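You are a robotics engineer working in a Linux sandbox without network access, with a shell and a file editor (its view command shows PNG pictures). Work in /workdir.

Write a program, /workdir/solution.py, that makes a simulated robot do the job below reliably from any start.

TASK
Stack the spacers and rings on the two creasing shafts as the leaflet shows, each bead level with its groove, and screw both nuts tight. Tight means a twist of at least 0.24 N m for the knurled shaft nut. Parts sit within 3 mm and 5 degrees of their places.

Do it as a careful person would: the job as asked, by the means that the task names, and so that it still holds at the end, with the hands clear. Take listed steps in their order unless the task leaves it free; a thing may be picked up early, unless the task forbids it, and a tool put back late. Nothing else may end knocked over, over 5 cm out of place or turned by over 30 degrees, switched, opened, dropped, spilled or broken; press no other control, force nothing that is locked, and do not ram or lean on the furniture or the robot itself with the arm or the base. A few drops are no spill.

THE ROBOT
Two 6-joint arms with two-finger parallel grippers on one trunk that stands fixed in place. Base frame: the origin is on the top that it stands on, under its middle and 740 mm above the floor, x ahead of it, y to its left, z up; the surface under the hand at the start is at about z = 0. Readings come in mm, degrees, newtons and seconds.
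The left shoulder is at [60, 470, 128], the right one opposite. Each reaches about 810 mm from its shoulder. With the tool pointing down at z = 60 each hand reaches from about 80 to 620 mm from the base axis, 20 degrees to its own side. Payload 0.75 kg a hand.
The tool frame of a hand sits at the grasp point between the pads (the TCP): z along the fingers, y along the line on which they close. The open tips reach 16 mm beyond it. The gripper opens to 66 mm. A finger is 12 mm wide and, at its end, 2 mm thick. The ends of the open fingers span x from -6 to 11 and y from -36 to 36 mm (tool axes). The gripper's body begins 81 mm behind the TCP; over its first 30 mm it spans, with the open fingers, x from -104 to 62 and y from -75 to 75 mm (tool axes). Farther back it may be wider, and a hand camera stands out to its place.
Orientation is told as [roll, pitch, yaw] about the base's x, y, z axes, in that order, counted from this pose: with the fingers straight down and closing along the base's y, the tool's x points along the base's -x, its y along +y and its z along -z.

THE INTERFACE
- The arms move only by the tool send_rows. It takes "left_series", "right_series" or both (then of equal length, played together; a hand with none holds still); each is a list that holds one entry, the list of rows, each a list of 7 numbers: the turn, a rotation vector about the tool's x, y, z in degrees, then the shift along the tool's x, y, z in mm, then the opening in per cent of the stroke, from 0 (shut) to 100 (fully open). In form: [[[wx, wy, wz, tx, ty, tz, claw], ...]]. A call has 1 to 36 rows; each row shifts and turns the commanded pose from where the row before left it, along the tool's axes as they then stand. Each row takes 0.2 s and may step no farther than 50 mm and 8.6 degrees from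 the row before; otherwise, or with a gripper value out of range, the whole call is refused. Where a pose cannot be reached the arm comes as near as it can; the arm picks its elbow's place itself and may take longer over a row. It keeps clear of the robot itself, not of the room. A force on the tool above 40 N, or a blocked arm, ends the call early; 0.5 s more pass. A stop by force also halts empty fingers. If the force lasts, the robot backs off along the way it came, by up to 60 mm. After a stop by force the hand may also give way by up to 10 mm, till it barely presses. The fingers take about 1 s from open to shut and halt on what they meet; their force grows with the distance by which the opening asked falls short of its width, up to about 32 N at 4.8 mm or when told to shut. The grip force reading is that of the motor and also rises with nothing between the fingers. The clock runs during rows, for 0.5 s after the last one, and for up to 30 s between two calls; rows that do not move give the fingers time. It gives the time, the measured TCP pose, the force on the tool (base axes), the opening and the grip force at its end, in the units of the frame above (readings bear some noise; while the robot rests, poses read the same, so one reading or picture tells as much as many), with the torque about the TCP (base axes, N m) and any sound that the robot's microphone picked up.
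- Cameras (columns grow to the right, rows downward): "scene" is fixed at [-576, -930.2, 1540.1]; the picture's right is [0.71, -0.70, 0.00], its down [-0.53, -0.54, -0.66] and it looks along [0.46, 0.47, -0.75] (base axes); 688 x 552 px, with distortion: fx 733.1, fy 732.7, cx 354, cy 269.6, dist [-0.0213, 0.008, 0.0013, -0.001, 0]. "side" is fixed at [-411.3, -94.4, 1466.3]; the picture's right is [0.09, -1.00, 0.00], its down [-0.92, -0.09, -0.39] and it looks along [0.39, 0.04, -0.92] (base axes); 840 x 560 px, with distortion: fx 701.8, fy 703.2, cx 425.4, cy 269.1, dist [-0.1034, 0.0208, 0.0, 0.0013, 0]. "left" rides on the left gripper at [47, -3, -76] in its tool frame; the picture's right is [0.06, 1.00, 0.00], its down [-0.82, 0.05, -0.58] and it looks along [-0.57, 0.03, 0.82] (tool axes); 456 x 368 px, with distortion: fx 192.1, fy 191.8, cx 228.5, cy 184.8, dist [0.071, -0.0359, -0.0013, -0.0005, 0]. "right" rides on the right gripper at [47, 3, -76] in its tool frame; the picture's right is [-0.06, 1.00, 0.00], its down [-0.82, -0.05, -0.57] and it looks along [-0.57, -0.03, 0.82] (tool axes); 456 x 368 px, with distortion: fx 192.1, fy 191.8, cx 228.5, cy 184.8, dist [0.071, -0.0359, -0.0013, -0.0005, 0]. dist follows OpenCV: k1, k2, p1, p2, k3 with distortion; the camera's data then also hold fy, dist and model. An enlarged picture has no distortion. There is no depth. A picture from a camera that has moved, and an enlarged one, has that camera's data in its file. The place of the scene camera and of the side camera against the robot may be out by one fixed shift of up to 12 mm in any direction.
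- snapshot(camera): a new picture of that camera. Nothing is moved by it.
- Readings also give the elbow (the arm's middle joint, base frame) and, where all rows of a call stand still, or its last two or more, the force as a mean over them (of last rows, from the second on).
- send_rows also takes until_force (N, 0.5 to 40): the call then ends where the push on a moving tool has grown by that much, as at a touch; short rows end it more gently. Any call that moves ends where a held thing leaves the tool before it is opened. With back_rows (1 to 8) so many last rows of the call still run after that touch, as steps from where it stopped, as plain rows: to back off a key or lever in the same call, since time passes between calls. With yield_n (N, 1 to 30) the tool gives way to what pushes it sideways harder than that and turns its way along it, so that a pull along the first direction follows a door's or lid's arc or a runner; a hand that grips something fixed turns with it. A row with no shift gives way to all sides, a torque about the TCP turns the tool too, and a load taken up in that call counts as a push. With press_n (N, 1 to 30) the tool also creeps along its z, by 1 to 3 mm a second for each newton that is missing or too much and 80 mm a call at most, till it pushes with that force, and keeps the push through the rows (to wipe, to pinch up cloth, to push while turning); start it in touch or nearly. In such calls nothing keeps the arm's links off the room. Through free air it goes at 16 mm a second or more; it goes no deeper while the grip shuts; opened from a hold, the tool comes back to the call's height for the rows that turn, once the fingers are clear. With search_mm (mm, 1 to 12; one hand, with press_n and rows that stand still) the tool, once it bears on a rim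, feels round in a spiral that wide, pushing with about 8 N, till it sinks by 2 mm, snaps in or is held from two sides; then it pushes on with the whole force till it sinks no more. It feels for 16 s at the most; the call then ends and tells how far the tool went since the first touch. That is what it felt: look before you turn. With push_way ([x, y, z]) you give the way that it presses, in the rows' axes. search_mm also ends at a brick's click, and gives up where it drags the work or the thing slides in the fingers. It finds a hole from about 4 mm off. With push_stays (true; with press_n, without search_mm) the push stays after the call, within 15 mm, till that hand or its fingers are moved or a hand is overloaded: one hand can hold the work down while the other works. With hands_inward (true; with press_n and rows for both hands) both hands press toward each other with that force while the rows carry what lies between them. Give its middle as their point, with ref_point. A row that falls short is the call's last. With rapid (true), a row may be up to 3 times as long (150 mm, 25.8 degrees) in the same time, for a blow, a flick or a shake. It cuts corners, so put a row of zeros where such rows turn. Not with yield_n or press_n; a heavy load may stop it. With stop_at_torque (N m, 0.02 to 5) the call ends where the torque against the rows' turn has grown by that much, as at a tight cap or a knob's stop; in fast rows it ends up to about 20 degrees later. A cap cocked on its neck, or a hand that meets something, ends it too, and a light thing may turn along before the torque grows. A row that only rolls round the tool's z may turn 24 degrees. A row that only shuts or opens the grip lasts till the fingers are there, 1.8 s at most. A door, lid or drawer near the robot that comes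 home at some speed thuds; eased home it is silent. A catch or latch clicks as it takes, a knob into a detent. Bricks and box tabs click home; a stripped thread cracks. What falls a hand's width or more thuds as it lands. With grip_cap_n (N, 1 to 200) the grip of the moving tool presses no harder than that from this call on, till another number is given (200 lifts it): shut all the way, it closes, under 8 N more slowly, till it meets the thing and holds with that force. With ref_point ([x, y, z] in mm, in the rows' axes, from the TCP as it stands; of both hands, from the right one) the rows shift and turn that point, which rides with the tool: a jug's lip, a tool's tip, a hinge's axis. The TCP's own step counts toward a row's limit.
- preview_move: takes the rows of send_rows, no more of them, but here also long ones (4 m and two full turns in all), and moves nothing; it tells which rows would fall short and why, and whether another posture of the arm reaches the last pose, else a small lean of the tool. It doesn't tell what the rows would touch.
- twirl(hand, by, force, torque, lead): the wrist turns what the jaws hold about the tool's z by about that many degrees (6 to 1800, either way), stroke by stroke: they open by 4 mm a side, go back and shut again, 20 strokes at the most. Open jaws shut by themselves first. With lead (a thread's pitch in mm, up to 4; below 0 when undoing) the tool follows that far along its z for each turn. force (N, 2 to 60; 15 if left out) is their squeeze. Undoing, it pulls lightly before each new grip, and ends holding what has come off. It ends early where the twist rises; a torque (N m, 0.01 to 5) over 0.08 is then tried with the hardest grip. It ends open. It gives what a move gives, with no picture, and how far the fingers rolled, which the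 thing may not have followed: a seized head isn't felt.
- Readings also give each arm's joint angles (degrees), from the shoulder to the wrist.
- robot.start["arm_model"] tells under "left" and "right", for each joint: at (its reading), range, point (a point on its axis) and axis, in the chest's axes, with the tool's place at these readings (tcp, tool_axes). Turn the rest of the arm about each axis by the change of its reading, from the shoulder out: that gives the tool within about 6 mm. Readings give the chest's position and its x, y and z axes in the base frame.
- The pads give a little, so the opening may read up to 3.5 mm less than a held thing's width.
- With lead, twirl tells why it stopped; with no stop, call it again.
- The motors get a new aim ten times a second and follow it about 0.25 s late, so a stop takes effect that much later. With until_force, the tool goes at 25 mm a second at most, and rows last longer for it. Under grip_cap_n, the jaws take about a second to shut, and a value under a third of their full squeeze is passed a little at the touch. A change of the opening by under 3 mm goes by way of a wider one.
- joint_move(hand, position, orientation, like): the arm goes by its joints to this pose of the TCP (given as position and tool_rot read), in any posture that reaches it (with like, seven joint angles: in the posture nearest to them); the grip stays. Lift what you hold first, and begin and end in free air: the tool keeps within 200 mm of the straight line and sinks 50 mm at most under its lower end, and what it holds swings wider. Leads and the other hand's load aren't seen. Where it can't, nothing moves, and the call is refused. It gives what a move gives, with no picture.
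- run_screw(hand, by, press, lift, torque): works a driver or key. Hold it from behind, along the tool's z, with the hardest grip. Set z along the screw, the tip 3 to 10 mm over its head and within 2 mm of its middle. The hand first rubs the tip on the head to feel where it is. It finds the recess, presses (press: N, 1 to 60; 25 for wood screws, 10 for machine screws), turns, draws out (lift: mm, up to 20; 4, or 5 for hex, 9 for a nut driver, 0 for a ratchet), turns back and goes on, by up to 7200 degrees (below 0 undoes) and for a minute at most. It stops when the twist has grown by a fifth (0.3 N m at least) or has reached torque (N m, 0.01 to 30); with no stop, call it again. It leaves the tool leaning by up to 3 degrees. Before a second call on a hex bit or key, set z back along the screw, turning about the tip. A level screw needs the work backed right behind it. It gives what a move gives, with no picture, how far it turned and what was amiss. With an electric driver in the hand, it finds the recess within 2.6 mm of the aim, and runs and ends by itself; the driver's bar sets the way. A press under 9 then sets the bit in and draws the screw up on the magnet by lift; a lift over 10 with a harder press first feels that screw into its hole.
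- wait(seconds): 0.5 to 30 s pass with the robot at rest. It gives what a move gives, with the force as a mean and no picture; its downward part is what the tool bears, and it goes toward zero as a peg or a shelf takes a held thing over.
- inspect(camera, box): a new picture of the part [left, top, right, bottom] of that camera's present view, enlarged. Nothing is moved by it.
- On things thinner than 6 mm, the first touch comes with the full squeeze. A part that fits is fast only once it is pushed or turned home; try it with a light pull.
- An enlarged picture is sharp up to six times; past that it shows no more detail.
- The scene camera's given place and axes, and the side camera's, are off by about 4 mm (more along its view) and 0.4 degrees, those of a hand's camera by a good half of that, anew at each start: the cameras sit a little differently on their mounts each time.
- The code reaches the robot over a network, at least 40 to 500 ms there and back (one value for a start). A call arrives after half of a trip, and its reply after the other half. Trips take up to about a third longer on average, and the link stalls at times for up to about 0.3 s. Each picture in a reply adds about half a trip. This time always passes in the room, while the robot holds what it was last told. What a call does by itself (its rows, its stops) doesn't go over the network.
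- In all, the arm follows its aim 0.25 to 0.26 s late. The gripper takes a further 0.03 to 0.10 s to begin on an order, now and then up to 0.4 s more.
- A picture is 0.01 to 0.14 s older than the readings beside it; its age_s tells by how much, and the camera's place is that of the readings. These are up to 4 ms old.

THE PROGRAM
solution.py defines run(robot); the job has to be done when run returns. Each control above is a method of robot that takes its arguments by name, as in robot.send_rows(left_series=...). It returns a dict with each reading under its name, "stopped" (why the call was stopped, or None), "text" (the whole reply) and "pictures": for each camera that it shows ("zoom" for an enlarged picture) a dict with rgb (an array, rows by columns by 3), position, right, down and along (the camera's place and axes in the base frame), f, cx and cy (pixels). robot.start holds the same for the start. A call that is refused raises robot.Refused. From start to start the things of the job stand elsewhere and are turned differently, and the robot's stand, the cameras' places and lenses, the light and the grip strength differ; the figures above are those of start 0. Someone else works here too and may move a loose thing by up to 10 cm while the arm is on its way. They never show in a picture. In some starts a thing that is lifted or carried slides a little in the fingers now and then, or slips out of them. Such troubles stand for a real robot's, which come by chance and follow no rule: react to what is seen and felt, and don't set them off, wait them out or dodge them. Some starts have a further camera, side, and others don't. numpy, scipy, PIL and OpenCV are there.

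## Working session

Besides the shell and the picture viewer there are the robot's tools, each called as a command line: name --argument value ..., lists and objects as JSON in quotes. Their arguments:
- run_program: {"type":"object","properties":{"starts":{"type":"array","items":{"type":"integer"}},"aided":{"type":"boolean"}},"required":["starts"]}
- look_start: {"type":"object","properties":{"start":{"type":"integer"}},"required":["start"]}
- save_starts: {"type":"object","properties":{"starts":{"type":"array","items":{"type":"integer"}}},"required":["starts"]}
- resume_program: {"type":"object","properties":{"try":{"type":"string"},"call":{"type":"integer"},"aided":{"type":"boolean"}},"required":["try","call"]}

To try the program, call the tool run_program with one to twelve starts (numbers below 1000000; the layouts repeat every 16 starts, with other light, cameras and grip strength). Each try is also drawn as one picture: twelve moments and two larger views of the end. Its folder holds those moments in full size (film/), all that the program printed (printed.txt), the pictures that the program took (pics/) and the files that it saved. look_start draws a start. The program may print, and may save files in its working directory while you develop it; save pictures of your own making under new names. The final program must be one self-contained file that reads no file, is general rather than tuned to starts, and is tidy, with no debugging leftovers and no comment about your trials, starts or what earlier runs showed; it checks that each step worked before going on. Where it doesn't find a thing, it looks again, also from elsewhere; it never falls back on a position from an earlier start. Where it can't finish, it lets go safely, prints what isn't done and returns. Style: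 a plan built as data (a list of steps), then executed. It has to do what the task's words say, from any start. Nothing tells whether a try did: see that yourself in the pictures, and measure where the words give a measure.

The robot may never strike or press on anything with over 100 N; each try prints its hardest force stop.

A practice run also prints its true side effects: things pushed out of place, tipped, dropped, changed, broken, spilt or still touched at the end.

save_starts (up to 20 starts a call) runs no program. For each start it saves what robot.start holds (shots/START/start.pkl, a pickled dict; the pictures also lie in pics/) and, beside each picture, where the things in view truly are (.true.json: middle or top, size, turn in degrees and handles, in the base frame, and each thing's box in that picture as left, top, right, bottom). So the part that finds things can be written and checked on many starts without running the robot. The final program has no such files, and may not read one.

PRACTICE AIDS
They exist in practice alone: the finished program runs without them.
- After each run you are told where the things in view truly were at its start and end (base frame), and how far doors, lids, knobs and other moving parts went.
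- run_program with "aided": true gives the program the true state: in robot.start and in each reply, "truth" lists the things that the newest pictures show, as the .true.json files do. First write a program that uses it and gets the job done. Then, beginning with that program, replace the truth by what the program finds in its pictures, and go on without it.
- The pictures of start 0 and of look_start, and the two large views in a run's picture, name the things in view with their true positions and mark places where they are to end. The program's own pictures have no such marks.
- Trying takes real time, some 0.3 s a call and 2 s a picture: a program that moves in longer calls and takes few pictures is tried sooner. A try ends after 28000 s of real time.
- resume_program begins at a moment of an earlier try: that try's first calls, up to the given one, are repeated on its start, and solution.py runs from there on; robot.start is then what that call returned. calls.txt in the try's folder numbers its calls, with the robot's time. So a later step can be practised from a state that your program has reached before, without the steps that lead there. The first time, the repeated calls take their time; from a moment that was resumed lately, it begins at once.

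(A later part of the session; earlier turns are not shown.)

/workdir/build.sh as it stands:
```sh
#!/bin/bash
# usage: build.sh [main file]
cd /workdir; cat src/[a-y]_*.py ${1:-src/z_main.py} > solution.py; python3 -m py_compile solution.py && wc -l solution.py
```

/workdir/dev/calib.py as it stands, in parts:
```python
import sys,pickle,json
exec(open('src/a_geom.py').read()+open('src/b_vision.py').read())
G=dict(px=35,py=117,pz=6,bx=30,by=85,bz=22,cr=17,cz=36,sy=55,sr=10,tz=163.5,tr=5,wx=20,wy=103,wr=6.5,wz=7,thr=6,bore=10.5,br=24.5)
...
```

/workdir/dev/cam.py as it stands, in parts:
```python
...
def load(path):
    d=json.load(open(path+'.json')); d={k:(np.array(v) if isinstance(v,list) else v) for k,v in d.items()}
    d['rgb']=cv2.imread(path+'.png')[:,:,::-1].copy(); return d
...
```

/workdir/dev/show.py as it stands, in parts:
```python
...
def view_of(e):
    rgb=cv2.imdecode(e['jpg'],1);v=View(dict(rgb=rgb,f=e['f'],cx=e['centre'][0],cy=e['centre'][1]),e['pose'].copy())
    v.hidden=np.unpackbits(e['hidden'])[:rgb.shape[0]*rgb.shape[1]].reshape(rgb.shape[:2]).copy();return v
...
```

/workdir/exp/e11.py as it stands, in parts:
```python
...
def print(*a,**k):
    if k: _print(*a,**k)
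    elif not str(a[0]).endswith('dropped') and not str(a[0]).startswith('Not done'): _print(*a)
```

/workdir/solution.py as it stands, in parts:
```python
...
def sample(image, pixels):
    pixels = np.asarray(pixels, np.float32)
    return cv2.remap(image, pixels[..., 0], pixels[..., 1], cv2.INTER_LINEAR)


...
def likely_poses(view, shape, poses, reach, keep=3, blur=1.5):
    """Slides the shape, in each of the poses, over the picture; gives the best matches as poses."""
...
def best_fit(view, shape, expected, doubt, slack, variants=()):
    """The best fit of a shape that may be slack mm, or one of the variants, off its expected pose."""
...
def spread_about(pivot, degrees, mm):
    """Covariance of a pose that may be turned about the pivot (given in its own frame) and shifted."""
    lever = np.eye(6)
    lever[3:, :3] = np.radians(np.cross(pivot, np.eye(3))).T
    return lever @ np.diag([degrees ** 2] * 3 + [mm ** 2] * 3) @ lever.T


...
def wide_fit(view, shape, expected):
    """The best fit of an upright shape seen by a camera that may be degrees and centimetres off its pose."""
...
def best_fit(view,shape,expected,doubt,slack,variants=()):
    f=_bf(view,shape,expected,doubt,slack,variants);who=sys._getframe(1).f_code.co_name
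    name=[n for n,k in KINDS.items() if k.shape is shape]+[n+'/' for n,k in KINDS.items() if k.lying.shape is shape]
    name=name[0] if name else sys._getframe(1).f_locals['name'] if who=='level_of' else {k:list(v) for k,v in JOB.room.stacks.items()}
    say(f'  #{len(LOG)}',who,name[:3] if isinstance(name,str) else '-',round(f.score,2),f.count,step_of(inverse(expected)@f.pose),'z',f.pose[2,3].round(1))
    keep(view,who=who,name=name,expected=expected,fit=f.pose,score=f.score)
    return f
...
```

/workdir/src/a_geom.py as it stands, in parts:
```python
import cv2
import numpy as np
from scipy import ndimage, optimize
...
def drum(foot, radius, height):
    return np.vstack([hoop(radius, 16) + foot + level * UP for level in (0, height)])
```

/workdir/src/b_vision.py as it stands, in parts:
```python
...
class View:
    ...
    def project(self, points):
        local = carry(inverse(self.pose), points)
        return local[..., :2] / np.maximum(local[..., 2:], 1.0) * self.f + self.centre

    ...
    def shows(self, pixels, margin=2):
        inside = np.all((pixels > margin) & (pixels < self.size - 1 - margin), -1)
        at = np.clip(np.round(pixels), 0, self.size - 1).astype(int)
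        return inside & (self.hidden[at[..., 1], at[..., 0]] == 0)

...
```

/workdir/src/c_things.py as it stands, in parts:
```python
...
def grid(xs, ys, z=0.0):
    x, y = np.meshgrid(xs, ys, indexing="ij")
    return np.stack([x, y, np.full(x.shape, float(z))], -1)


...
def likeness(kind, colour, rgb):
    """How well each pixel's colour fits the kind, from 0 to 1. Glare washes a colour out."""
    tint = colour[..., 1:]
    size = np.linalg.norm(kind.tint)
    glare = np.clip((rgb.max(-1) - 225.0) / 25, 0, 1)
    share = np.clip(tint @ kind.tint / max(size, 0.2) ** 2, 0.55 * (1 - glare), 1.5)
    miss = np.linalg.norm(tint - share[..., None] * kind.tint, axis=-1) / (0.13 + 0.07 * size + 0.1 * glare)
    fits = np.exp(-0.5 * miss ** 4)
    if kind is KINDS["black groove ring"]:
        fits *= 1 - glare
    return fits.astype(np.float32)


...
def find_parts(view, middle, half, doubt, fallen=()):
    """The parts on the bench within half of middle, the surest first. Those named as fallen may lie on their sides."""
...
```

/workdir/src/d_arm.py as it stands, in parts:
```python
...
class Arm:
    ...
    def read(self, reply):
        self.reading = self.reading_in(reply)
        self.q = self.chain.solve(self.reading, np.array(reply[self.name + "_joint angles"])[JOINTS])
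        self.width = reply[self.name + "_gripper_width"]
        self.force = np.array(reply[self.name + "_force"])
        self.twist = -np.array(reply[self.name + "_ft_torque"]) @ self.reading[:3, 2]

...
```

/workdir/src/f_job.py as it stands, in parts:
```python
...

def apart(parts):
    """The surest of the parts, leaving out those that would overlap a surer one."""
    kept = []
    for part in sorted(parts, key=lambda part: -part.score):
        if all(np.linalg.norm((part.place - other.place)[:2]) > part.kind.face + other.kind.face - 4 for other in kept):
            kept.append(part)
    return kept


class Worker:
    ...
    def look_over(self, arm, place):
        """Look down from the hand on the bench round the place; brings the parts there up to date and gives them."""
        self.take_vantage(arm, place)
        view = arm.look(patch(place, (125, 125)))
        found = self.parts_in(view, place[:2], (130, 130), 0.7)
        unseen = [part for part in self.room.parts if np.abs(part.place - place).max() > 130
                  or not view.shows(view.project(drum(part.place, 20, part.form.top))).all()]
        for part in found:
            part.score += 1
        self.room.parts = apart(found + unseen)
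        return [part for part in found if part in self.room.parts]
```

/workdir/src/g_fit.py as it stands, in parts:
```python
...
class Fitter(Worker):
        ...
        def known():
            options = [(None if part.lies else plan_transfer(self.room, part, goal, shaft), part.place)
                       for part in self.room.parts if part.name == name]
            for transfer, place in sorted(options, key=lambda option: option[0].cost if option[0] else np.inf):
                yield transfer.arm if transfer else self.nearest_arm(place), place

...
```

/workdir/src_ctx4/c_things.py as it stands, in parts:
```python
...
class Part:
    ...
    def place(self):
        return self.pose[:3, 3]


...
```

```bash
cd /workdir/dev; cat > glare4.py <<'EOF'
import pickle,numpy as np,collections
R=pickle.load(open('glare3.pkl','rb'))
C=[collections.Counter(),collections.Counter()];lines=[]
for d,i,T,res in R:
    if not T: continue
    def judge(p):
        near=[n for n,xy in T if np.linalg.norm(xy-p[2])<14]
        return 'right' if p[0] in near else 'wrong' if near else 'other'
    J=[[(judge(p),p[0][:3],p[1],*p[2].astype(int).tolist()) for p in r] for r in res]
    for c,j in zip(C,J): c.update(x[0] for x in j)
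    a,b=({(x[0],x[1],x[3]//25,x[4]//25) for x in j} for j in J)
    if sorted(x[:2] for x in J[0])!=sorted(x[:2] for x in J[1]) or any(x[0]=='wrong' for x in J[1]):
        lines.append(f"{d} {i} OLD {[x for x in J[0] if (x[0],x[1],x[3]//25,x[4]//25) not in b or x[0]=='wrong']} NEW {[x for x in J[1] if (x[0],x[1],x[3]//25,x[4]//25) not in a or x[0]=='wrong']}")
print(C);print('\n'.join(lines[:90]))
EOF
python3 glare4.py; ls ../runs/*/log.pkl 2>/dev/null | wc -l
```

```text
[Counter({'right': 1708, 'other': 129, 'wrong': 28}), Counter({'right': 1742, 'other': 130, 'wrong': 18})]
020_start13 54 OLD [('wrong', 'gre', 0.51, -38, -230)] NEW [('wrong', 'gre', 0.56, -38, -230)]
020_start14 84 OLD [('wrong', 'ora', 0.49, -3, -161)] NEW [('wrong', 'ora', 0.5, -3, -161)]
020_start14 85 OLD [('wrong', 'ora', 0.47, -3, -161)] NEW [('wrong', 'ora', 0.49, -3, -161)]
020_start14 97 OLD [('wrong', 'bla', 0.55, 123, 181)] NEW [('right', 'bra', 0.89, 123, 177)]
020_start14 102 OLD [] NEW [('right', 'bra', 0.81, 9, 126), ('wrong', 'ora', 0.45, -4, -157)]
020_start14 103 OLD [('wrong', 'ora', 0.47, -4, -158)] NEW [('wrong', 'ora', 0.47, -4, -158)]
020_start14 152 OLD [('wrong', 'bla', 0.57, 10, 129)] NEW [('right', 'bra', 0.88, 9, 126)]
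020_start14 156 OLD [('other', 'sil', 0.42, 5, -145)] NEW [('wrong', 'ora', 0.49, -3, -161)]
020_start14 157 OLD [('wrong', 'ora', 0.51, -3, -161)] NEW [('wrong', 'ora', 0.51, -3, -161)]
020_start14 174 OLD [('wrong', 'ora', 0.45, -4, -157)] NEW [('wrong', 'ora', 0.46, -4, -157)]
020_start14 175 OLD [] NEW [('wrong', 'gre', 0.44, -5, -161)]
020_start6 24 OLD [('wrong', 'sil', 0.41, 74, -176)] NEW [('wrong', 'sil', 0.41, 74, -176)]
022_start13 54 OLD [('wrong', 'pur', 0.41, -32, -229)] NEW [('wrong', 'pur', 0.45, -32, -229)]
022_start14 34 OLD [] NEW [('right', 'bra', 0.81, 9, 125)]
022_start14 44 OLD [] NEW [('right', 'bra', 0.85, 122, 176)]
024_start20 77 OLD [('wrong', 'pur', 0.36, 98, -186)] NEW [('wrong', 'pur', 0.37, 98, -186)]
025_start22 24 OLD [('wrong', 'sil', 0.36, 63, -167)] NEW [('wrong', 'sil', 0.36, 63, -167)]
025_start22 55 OLD [('wrong', 'bla', 0.41, 66, 163)] NEW [('right', 'bra', 0.85, 67, 159)]
025_start22 92 OLD [('wrong', 'bla', 0.51, 69, 158)] NEW [('right', 'bra', 0.86, 67, 154)]
025_start22 93 OLD [] NEW [('right', 'bra', 0.83, 67, 159)]
025_start22 111 OLD [] NEW [('right', 'bra', 0.78, 67, 154)]
025_start22 112 OLD [] NEW [('right', 'bra', 0.89, 66, 159)]
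025_start22 118 OLD [('wrong', 'red', 0.47, 63, -154)] NEW [('wrong', 'red', 0.47, 63, -154)]
025_start22 131 OLD [('wrong', 'bla', 0.46, 66, 162)] NEW [('right', 'bra', 0.84, 67, 159)]
025_start22 149 OLD [('wrong', 'bla', 0.53, 69, 157)] NEW [('right', 'bra', 0.85, 67, 154)]
025_start22 150 OLD [] NEW [('right', 'bra', 0.8, 66, 159)]
025_start22 168 OLD [('wrong', 'bla', 0.51, 69, 158)] NEW [('right', 'bra', 0.86, 67, 154)]
025_start22 169 OLD [] NEW [('right', 'bra', 0.83, 66, 159)]
025_start22 187 OLD [] NEW [('right', 'bra', 0.78, 66, 155)]
025_start22 188 OLD [('wrong', 'bla', 0.36, 67, 161)] NEW [('right', 'bra', 0.86, 66, 159)]
025_start22 207 OLD [('wrong', 'bla', 0.45, 66, 163)] NEW [('right', 'bra', 0.84, 67, 159)]
025_start23 178 OLD [] NEW [('wrong', 'gre', 0.53, 264, -208)]
025_start23 250 OLD [('wrong', 'blu', 0.45, 263, -209)] NEW [('wrong', 'blu', 0.45, 263, -209)]
025_start24 62 OLD [('wrong', 'bla', 0.84, 296, 5)] NEW [('wrong', 'bla', 0.84, 296, 5)]
027_start22 42 OLD [('wrong', 'bla', 0.51, 70, 157)] NEW [('right', 'bra', 0.85, 68, 154)]
027_start22 50 OLD [] NEW [('right', 'bra', 0.84, 67, 159)]
027_start22 67 OLD [] NEW [('right', 'bra', 0.82, 66, 154)]
027_start22 68 OLD [('wrong', 'bla', 0.4, 67, 161)] NEW [('right', 'bra', 0.89, 66, 159)]
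027_start22 86 OLD [('wrong', 'bla', 0.52, 66, 163)] NEW [('right', 'bra', 0.83, 67, 159)]
027_start22 87 OLD [] NEW [('right', 'ora', 0.49, 257, 169)]
027_start22 104 OLD [] NEW [('right', 'bra', 0.81, 67, 159)]
027_start22 121 OLD [('wrong', 'bla', 0.57, 69, 158)] NEW [('right', 'bra', 0.85, 68, 154)]
027_start22 122 OLD [] NEW [('right', 'bra', 0.83, 67, 159)]
027_start22 139 OLD [] NEW [('right', 'bra', 0.79, 67, 154)]
027_start22 140 OLD [] NEW [('right', 'bra', 0.88, 66, 159)]
027_start22 158 OLD [('wrong', 'bla', 0.45, 66, 162)] NEW [('right', 'bra', 0.82, 67, 159)]
027_start22 159 OLD [] NEW [('right', 'ora', 0.81, 257, 170)]
027_start23 201 OLD [] NEW [('wrong', 'blu', 0.44, 263, -209)]
027_start24 141 OLD [] NEW [('other', 'pur', 0.48, 263, 123)]
033_start39 44 OLD [('wrong', 'bla', 0.51, 70, 151)] NEW [('right', 'bra', 0.87, 70, 149)]
033_start39 91 OLD [] NEW [('right', 'bra', 0.81, 70, 147)]
033_start39 92 OLD [] NEW [('right', 'bra', 0.86, 70, 149)]
033_start43 44 OLD [] NEW [('other', 'bra', 0.38, 68, 167)]
31
```

```bash
cd /workdir; python3 - <<'EOF'
import re
p='src/c_things.py';s=open(p).read()
s=s.replace('''    glare = np.clip((rgb.max(-1) - 225.0) / 25, 0, 1)
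''','''    white = max(float(rgb.max()), 215.0)
    glare = np.clip((rgb.max(-1) - (white - 35)) / 25, 0, 1)
''')
s=s.replace('''        fits *= 1 - glare
''','''        fits *= np.clip((0.5 - colour[..., 0]) / 0.2, 0, 1)
''')
open(p,'w').write(s)
p='src/f_job.py';s=open(p).read()
s=s.replace('''def apart(parts):
''','''def overlap(a, b):
    return np.linalg.norm((a.place - b.place)[:2]) < a.kind.face + b.kind.face - 4


def apart(parts):
''')
s=s.replace('''        if all(np.linalg.norm((part.place - other.place)[:2]) > part.kind.face + other.kind.face - 4 for other in kept):
''','''        if not any(overlap(part, other) for other in kept):
''')
a=s.index("        unseen = [part for part in self.room.parts");b=s.index("        return [part for part in found if part in self.room.parts]")
s=s[:a]+'''
        def stays(known):
            """Whether a known part is out of this view, or may be the truer name of one that was found."""
            names = [part.name for part in found if overlap(part, known)]
            if names:
                return known.name not in names
            outline = view.project(drum(known.place, 20, known.form.top))
            return np.abs(known.place - place).max() > 130 or not view.shows(outline).all()

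        for part in found:
            if part.score > 0.6:   # a clear look from close by outranks the fixed cameras
                part.score += 1
        self.room.parts = apart(found + list(filter(stays, self.room.parts)))
'''+s[b:]
open(p,'w').write(s)
EOF
diff -r src_ctx6 src; ls -d runs/*/log.pkl | tr '\n' ' '
cd dev; cat > glare5.py <<'EOF'
exec(open('glare3.py').read().split("def job")[0])
import common
cur=common.likeness
def job(f):
    L=pickle.load(open(f,'rb'));out=[];n=0
    for i,e in enumerate(L):
        if e['who']!='parts': continue
        v=view_of(e)
        if v.size[0]<460: break
        res=[]
        for g in (old,cur):
            common.likeness=g
            res.append({(p.name[:3],int(p.place[0]//30),int(p.place[1]//30)):(round(float(p.score),2),*p.place[:2].round()) for p in find_parts(v,e['middle'],e['half'],e['doubt'])})
        n+=len(res[0])
        if set(res[0])!=set(res[1]): out.append((i,'OLD',[(k[0],*map(float,x)) for k,x in res[0].items() if k not in res[1]],'NEW',[(k[0],*map(float,x)) for k,x in res[1].items() if k not in res[0]]))
    return f.split('/')[-2],n,out
if __name__=='__main__':
    with mp.Pool() as p:
        for r in p.imap(job,sorted(glob.glob('/workdir/runs/*/log.pkl'))): print(r,flush=True)
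EOF
timeout 560 python3 glare5.py 2>&1 | cut -c1-400
```

```text
diff -r src_ctx6/c_things.py src/c_things.py
137c137,138
<     glare = np.clip((rgb.max(-1) - 225.0) / 25, 0, 1)
---
>     white = max(float(rgb.max()), 215.0)
>     glare = np.clip((rgb.max(-1) - (white - 35)) / 25, 0, 1)
142c143
<         fits *= 1 - glare
---
>         fits *= np.clip((0.5 - colour[..., 0]) / 0.2, 0, 1)
diff -r src_ctx6/f_job.py src/f_job.py
29a30,33
> def overlap(a, b):
>     return np.linalg.norm((a.place - b.place)[:2]) < a.kind.face + b.kind.face - 4
> 
> 
34c38
<         if all(np.linalg.norm((part.place - other.place)[:2]) > part.kind.face + other.kind.face - 4 for other in kept):
---
>         if not any(overlap(part, other) for other in kept):
192,193c196,204
<         unseen = [part for part in self.room.parts if np.abs(part.place - place).max() > 130
<                   or not view.shows(view.project(drum(part.place, 20, part.form.top))).all()]
---
> 
>         def stays(known):
>             """Whether a known part is out of this view, or may be the truer name of one that was found."""
>             names = [part.name for part in found if overlap(part, known)]
>             if names:
>                 return known.name not in names
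>             outline = view.project(drum(known.place, 20, known.form.top))
>             return np.abs(known.place - place).max() > 130 or not view.shows(outline).all()
> 
195,196c206,208
<             part.score += 1
<         self.room.parts = apart(found + unseen)
---
>             if part.score > 0.6:   # a clear look from close by outranks the fixed cameras
>                 part.score += 1
>         self.room.parts = apart(found + list(filter(stays, self.room.parts)))
runs/005_start3/log.pkl runs/006_start3/log.pkl runs/007_start3/log.pkl runs/009_start3/log.pkl runs/010_start3/log.pkl runs/013_start3/log.pkl runs/014_start3/log.pkl runs/016_start0/log.pkl runs/017_start0/log.pkl runs/018_start0/log.pkl runs/022_start13/log.pkl runs/022_start14/log.pkl runs/022_start2/log.pkl runs/022_start4/log.pkl runs/024_start11/log.pkl runs/024_start12/log.pkl runs/025_start21/log.pkl runs/025_start24/log.pkl runs/026_start21/log.pkl runs/026_start22/log.pkl runs/026_start23/log.pkl runs/026_start24/log.pkl runs/027_start21/log.pkl runs/028_start11/log.pkl runs/029_start25/log.pkl runs/029_start26/log.pkl runs/029_start27/log.pkl runs/029_start28/log.pkl runs/030_start29/log.pkl runs/031_start12/log.pkl runs/032_start45/log.pkl multiprocessing.pool.RemoteTraceback: 
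"""
Traceback (most recent call last):
  File "/workdir/dev/glare5.py", line 7, in job
    if e['who']!='parts': continue
       ~^^^^^^^
TypeError: list indices must be integers or slices, not str
"""

The above exception was the direct cause of the following exception:

Traceback (most recent call last):
  File "/workdir/dev/glare5.py", line 19, in <module>
    for r in p.imap(job,sorted(glob.glob('/workdir/runs/*/log.pkl'))): print(r,flush=True)
             ~~~~~~^^^^^^^^^^^^^^^^^^^^^^^^^^^^^^^^^^^^^^^^^^^^^^^^^^
TypeError: list indices must be integers or slices, not str
```

```bash
cd /workdir/dev; sed -i "s#runs/\*/log.pkl#runs/0[23]*/log.pkl#" glare5.py; timeout 560 python3 glare5.py 2>&1 | cut -c1-400
```

```text
('022_start13', 24, [])
('022_start14', 32, [])
('022_start2', 28, [])
('022_start4', 32, [])
('024_start11', 31, [])
('024_start12', 28, [])
('025_start21', 29, [])
('025_start24', 33, [])
('026_start21', 0, [])
('026_start22', 0, [])
('026_start23', 0, [])
('026_start24', 0, [])
('027_start21', 29, [])
('028_start11', 0, [])
('029_start25', 18, [])
('029_start26', 9, [])
('029_start27', 16, [])
('029_start28', 15, [])
('030_start29', 0, [])
('031_start12', 13, [])
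('032_start45', 0, [])
```

```bash
cd /workdir; awk 'length>120{print FILENAME": "FNR": "length}' src/*.py; python3 -m pyflakes --version 2>&1 | head -1; cat src/[a-y]_*.py src/z_main.py > /tmp/all.py; python3 - <<'EOF'
import ast,re,collections
s=open('/tmp/all.py').read();t=ast.parse(s)
names=set()
for n in ast.walk(t):
    if isinstance(n,(ast.FunctionDef,ast.ClassDef)): names.add(n.name)
    if isinstance(n,ast.Name) and isinstance(n.ctx,ast.Store): names.add(n.id)
    if isinstance(n,ast.Attribute) and isinstance(n.ctx,ast.Store): names.add(n.attr)
    if isinstance(n,ast.arg): names.add(n.arg)
c=collections.Counter(re.findall(r'\w+',s))
print([n for n in names if c[n]<2])
EOF
```

```text
src/c_things.py: 203: 122
src/c_things.py: 210: 121
src/f_job.py: 4: 123
src/f_job.py: 150: 121
python3.13: No module named pyflakes
[]
```

```bash
cd /workdir; sed -n '200,211p' src/c_things.py; sed -n '4,5p;150p' src/f_job.py
```

```text
    inside = (spread >= form.band[0]) & (spread < form.band[1])
    around = (spread > form.reach + 2) & (spread < form.reach + 9)
    kernel = (inside / inside.sum() - 0.7 * around / around.sum()).astype(np.float32)
    match = sum(share * cv2.filter2D(sample(fits, view.project(grid(xs, ys, z))), -1, kernel) for z, share in form.levels)
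    peaks = np.argwhere((match == ndimage.maximum_filter(match, 21)) & (match > 0.28))
    for i, j in sorted(peaks, key=lambda peak: -match[tuple(peak)])[:6]:
        place = np.array([xs[i], ys[j], 0])
        per_mm = view.f / np.linalg.norm(place - view.place)
        reaches = np.clip(np.array([3, 2, 1.2, 1.2]) * per_mm, 1.5, 6)
        guesses = [spot(place, heading) for heading in form.headings]
        for pose in likely_poses(view, form.shape, guesses, 7 * per_mm + 2, 2 + len(guesses) // 4, 1.0 + (per_mm > 1.2)):
            fit = fit_shape([view], form.shape, pose, doubt, spot(place, heading_of(pose)), reaches)
SEARCH_PLACES = np.array([(x, side * y, 0) for x, y in ((210, 160), (30, 150), (380, 130), (300, 380), (-40, 280), (90, 0))
                          for side in (1, -1)], float)
        fit = wide_fit(view, shape, fixture) if search else best_fit(view, shape, fixture, spread_about(hand, 1.5, 4), 7)
```

View /workdir/dev/leaf.png

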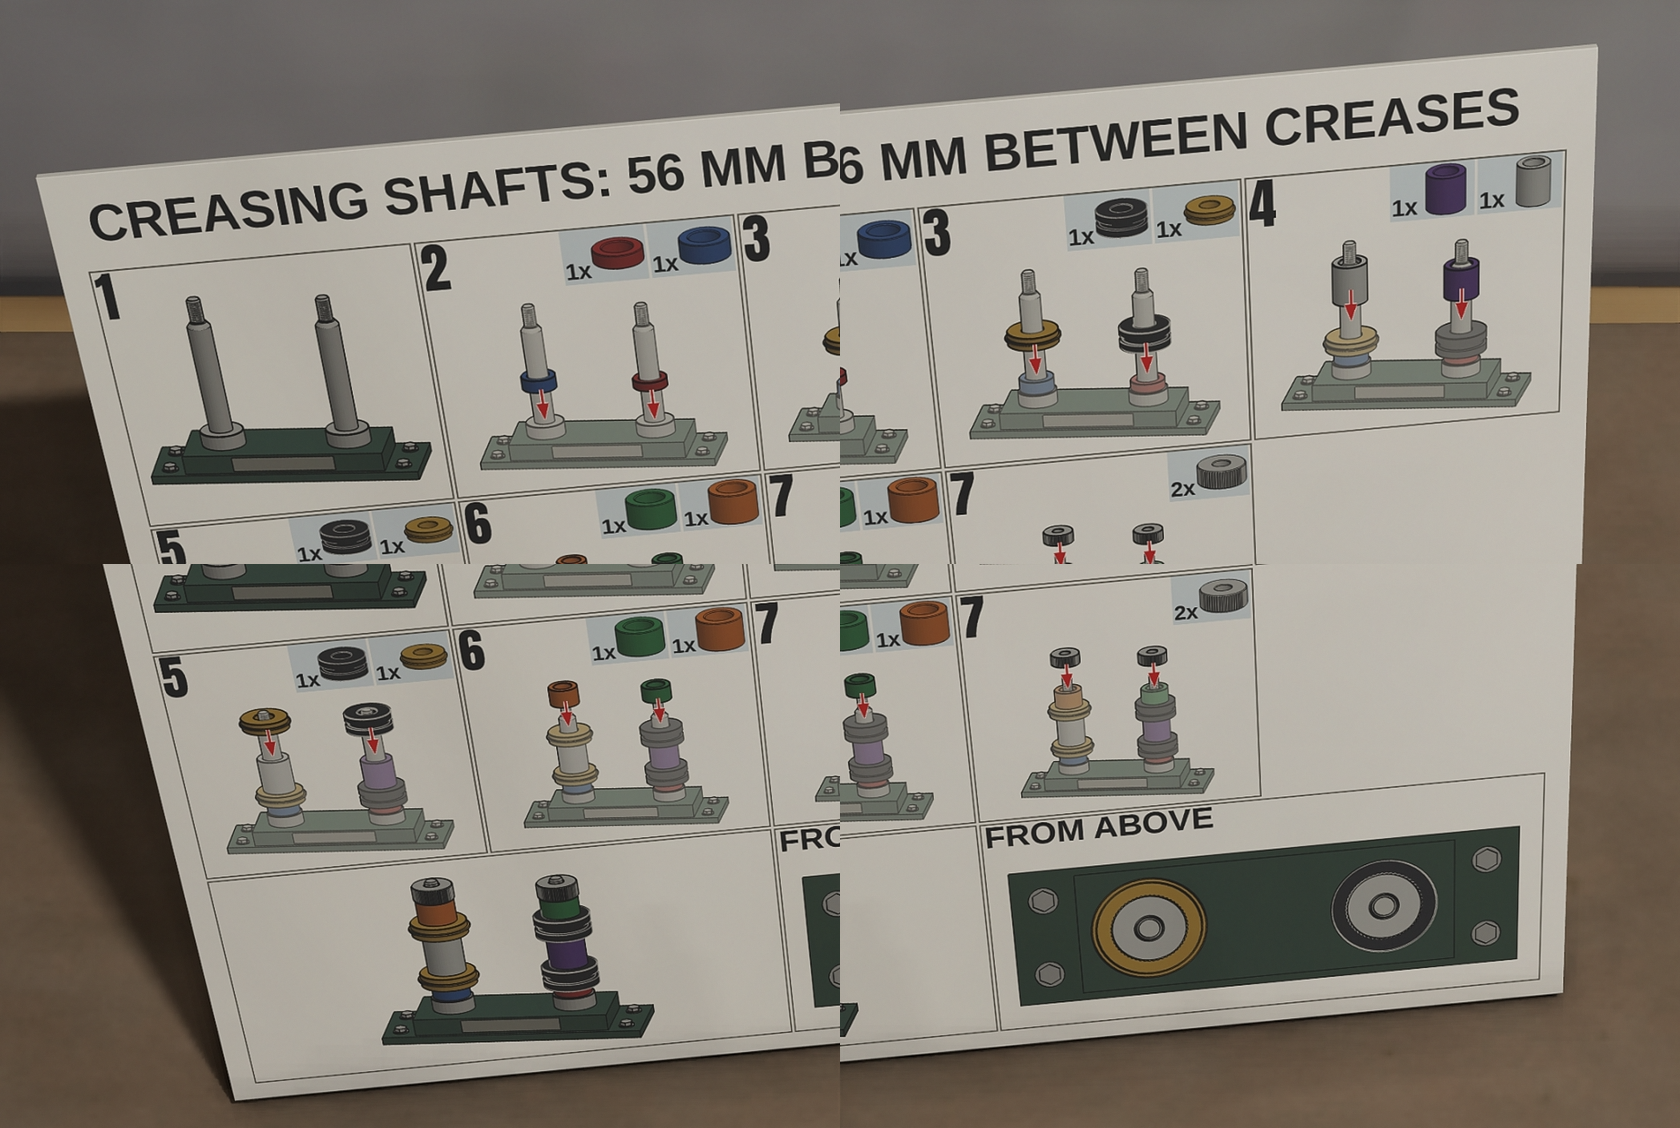

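```bash
cd /workdir; python3 - <<'EOF'
def sub(p,a,b):
    s=open(p).read();assert s.count(a)==1,(p,a);open(p,'w').write(s.replace(a,b))
sub('src/c_things.py','''    match = sum(share * cv2.filter2D(sample(fits, view.project(grid(xs, ys, z))), -1, kernel) for z, share in form.levels)
''','''    match = sum(share * cv2.filter2D(sample(fits, view.project(grid(xs, ys, z))), -1, kernel)
                for z, share in form.levels)
''')
sub('src/c_things.py','''        for pose in likely_poses(view, form.shape, guesses, 7 * per_mm + 2, 2 + len(guesses) // 4, 1.0 + (per_mm > 1.2)):
''','''        blur = 2.0 if per_mm > 1.2 else 1.0
        for pose in likely_poses(view, form.shape, guesses, 7 * per_mm + 2, 2 + len(guesses) // 4, blur):
''')
sub('src/f_job.py','''SEARCH_PLACES = np.array([(x, side * y, 0) for x, y in ((210, 160), (30, 150), (380, 130), (300, 380), (-40, 280), (90, 0))
                          for side in (1, -1)], float)
''','''SEARCH_PLACES = np.array([(x, side * y, 0)   # a pattern of looks that covers the bench
                          for x, y in ((210, 160), (30, 150), (380, 130), (300, 380), (-40, 280), (90, 0))
                          for side in (1, -1)], float)
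''')
sub('src/f_job.py','''        fit = wide_fit(view, shape, fixture) if search else best_fit(view, shape, fixture, spread_about(hand, 1.5, 4), 7)
''','''        if search:
            fit = wide_fit(view, shape, fixture)
        else:
            fit = best_fit(view, shape, fixture, spread_about(hand, 1.5, 4), 7)
''')
sub('src/a_geom.py','import cv2\n','''"""Stacks the spacers and rings on the two creasing shafts, in the leaflet's order, and screws both nuts tight.

Things are found by fitting their known shapes to the edges in the pictures. The bolted fixture is the common
reference: the fixed cameras and both arms are set right by it. Each part is measured on the bench, in the fingers
and on its seat before the next one is fetched. Lengths are in mm, angles in degrees, twists in N m.
"""

import cv2
''')
EOF
./build.sh; awk 'length>120' solution.py; grep -nE "open\(|pickle|truth|print\(|imwrite|TODO|start [0-9]|trial|aided" solution.py; grep -n "#" solution.py | grep -v -- "-----" | cut -c1-170; rm -rf src_ctx7; cp -r src src_ctx7
```

```text
1841 solution.py
1827:            print(f"Setback in '{words}': {trouble}")
1839:        print("Not done:", words)
1841:        print("Both shafts are stacked and both nuts are tight.")
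387:    for _ in range(4):   # jolt the fit out of a match of only some of its edges
473:THREAD, PITCH = 158.0, 1.5   # a loose nut slides over the tip until its foot is at THREAD
639:PLAY = np.array([0.27, 1.1, 0.36, 0.27, 0.3, 0.14])   # how far each joint's aim can turn while friction holds it
643:TOUCH = 12.0   # an upward force reading that friction alone does not reach
644:LEAN_BACK = -16.5   # with the upper arm leant back no farther, the elbow stays over the arm's base and off any wall
940:HAND_BODY = np.vstack([box_points((-18, 25), (-76, 76), (-100, -78)),      # rail
941:                       box_points((38, 63), (-11, 11), (-97, -74)),        # camera
942:                       box_points((-42, 18), (-21, 21), (-136, -90)),      # motor
943:                       box_points((-112, -42), (-23, 23), (-138, -97)),    # bracket
944:                       box_points((-31, 31), (-31, 31), (-232, -140))])    # wrist
947:WALLS = np.array([455.0, 620.0])   # ahead and to the left of the fixture, which is bolted to the bench
948:NEAR_EDGE = -222.0                 # the bench's edge on the robot's side of it
949:NEIGHBOUR = (-575.0, 270.0)        # where the other job's things begin to the right of it, and how high they are
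950:SHOULDER_ROOM = 112.0   # the robot keeps its hands this far from its shoulders
951:CRUISE = TIP + 24   # nothing of the hand or its load is lower than this on the way across
1005:        self.barred = []   # ways down (arm, place, lean, heading) that the arm turned out not to follow
1105:LEANS = {0: 0.0, 12: 0.36, -12: 0.36, 24: 1.44, -24: 1.44, 34: 2.9, -41: 40.0}   # and what each counts against a grip
1107:TIPPINGS = (   # for a lying part: lean at the pick, lean at the goal, headings against its axis
1192:SEARCH_PLACES = np.array([(x, side * y, 0)   # a pattern of looks that covers the bench
1240:        self.fallen = ()   # names of parts that are looked for on their sides too
1398:            if part.score > 0.6:   # a clear look from close by outranks the fixed cameras
1407:TWIST_DOUBT = 0.12   # how much of a twist reading may be the wrist's own friction
1416:        self.last_held = None   # where a part was last in the fingers, as long as it is not known where it went
1417:        self.threaded = False   # whether that was with the shaft through it
1588:        for _ in range(3):   # the joints hold a line best while none of them turns back
```

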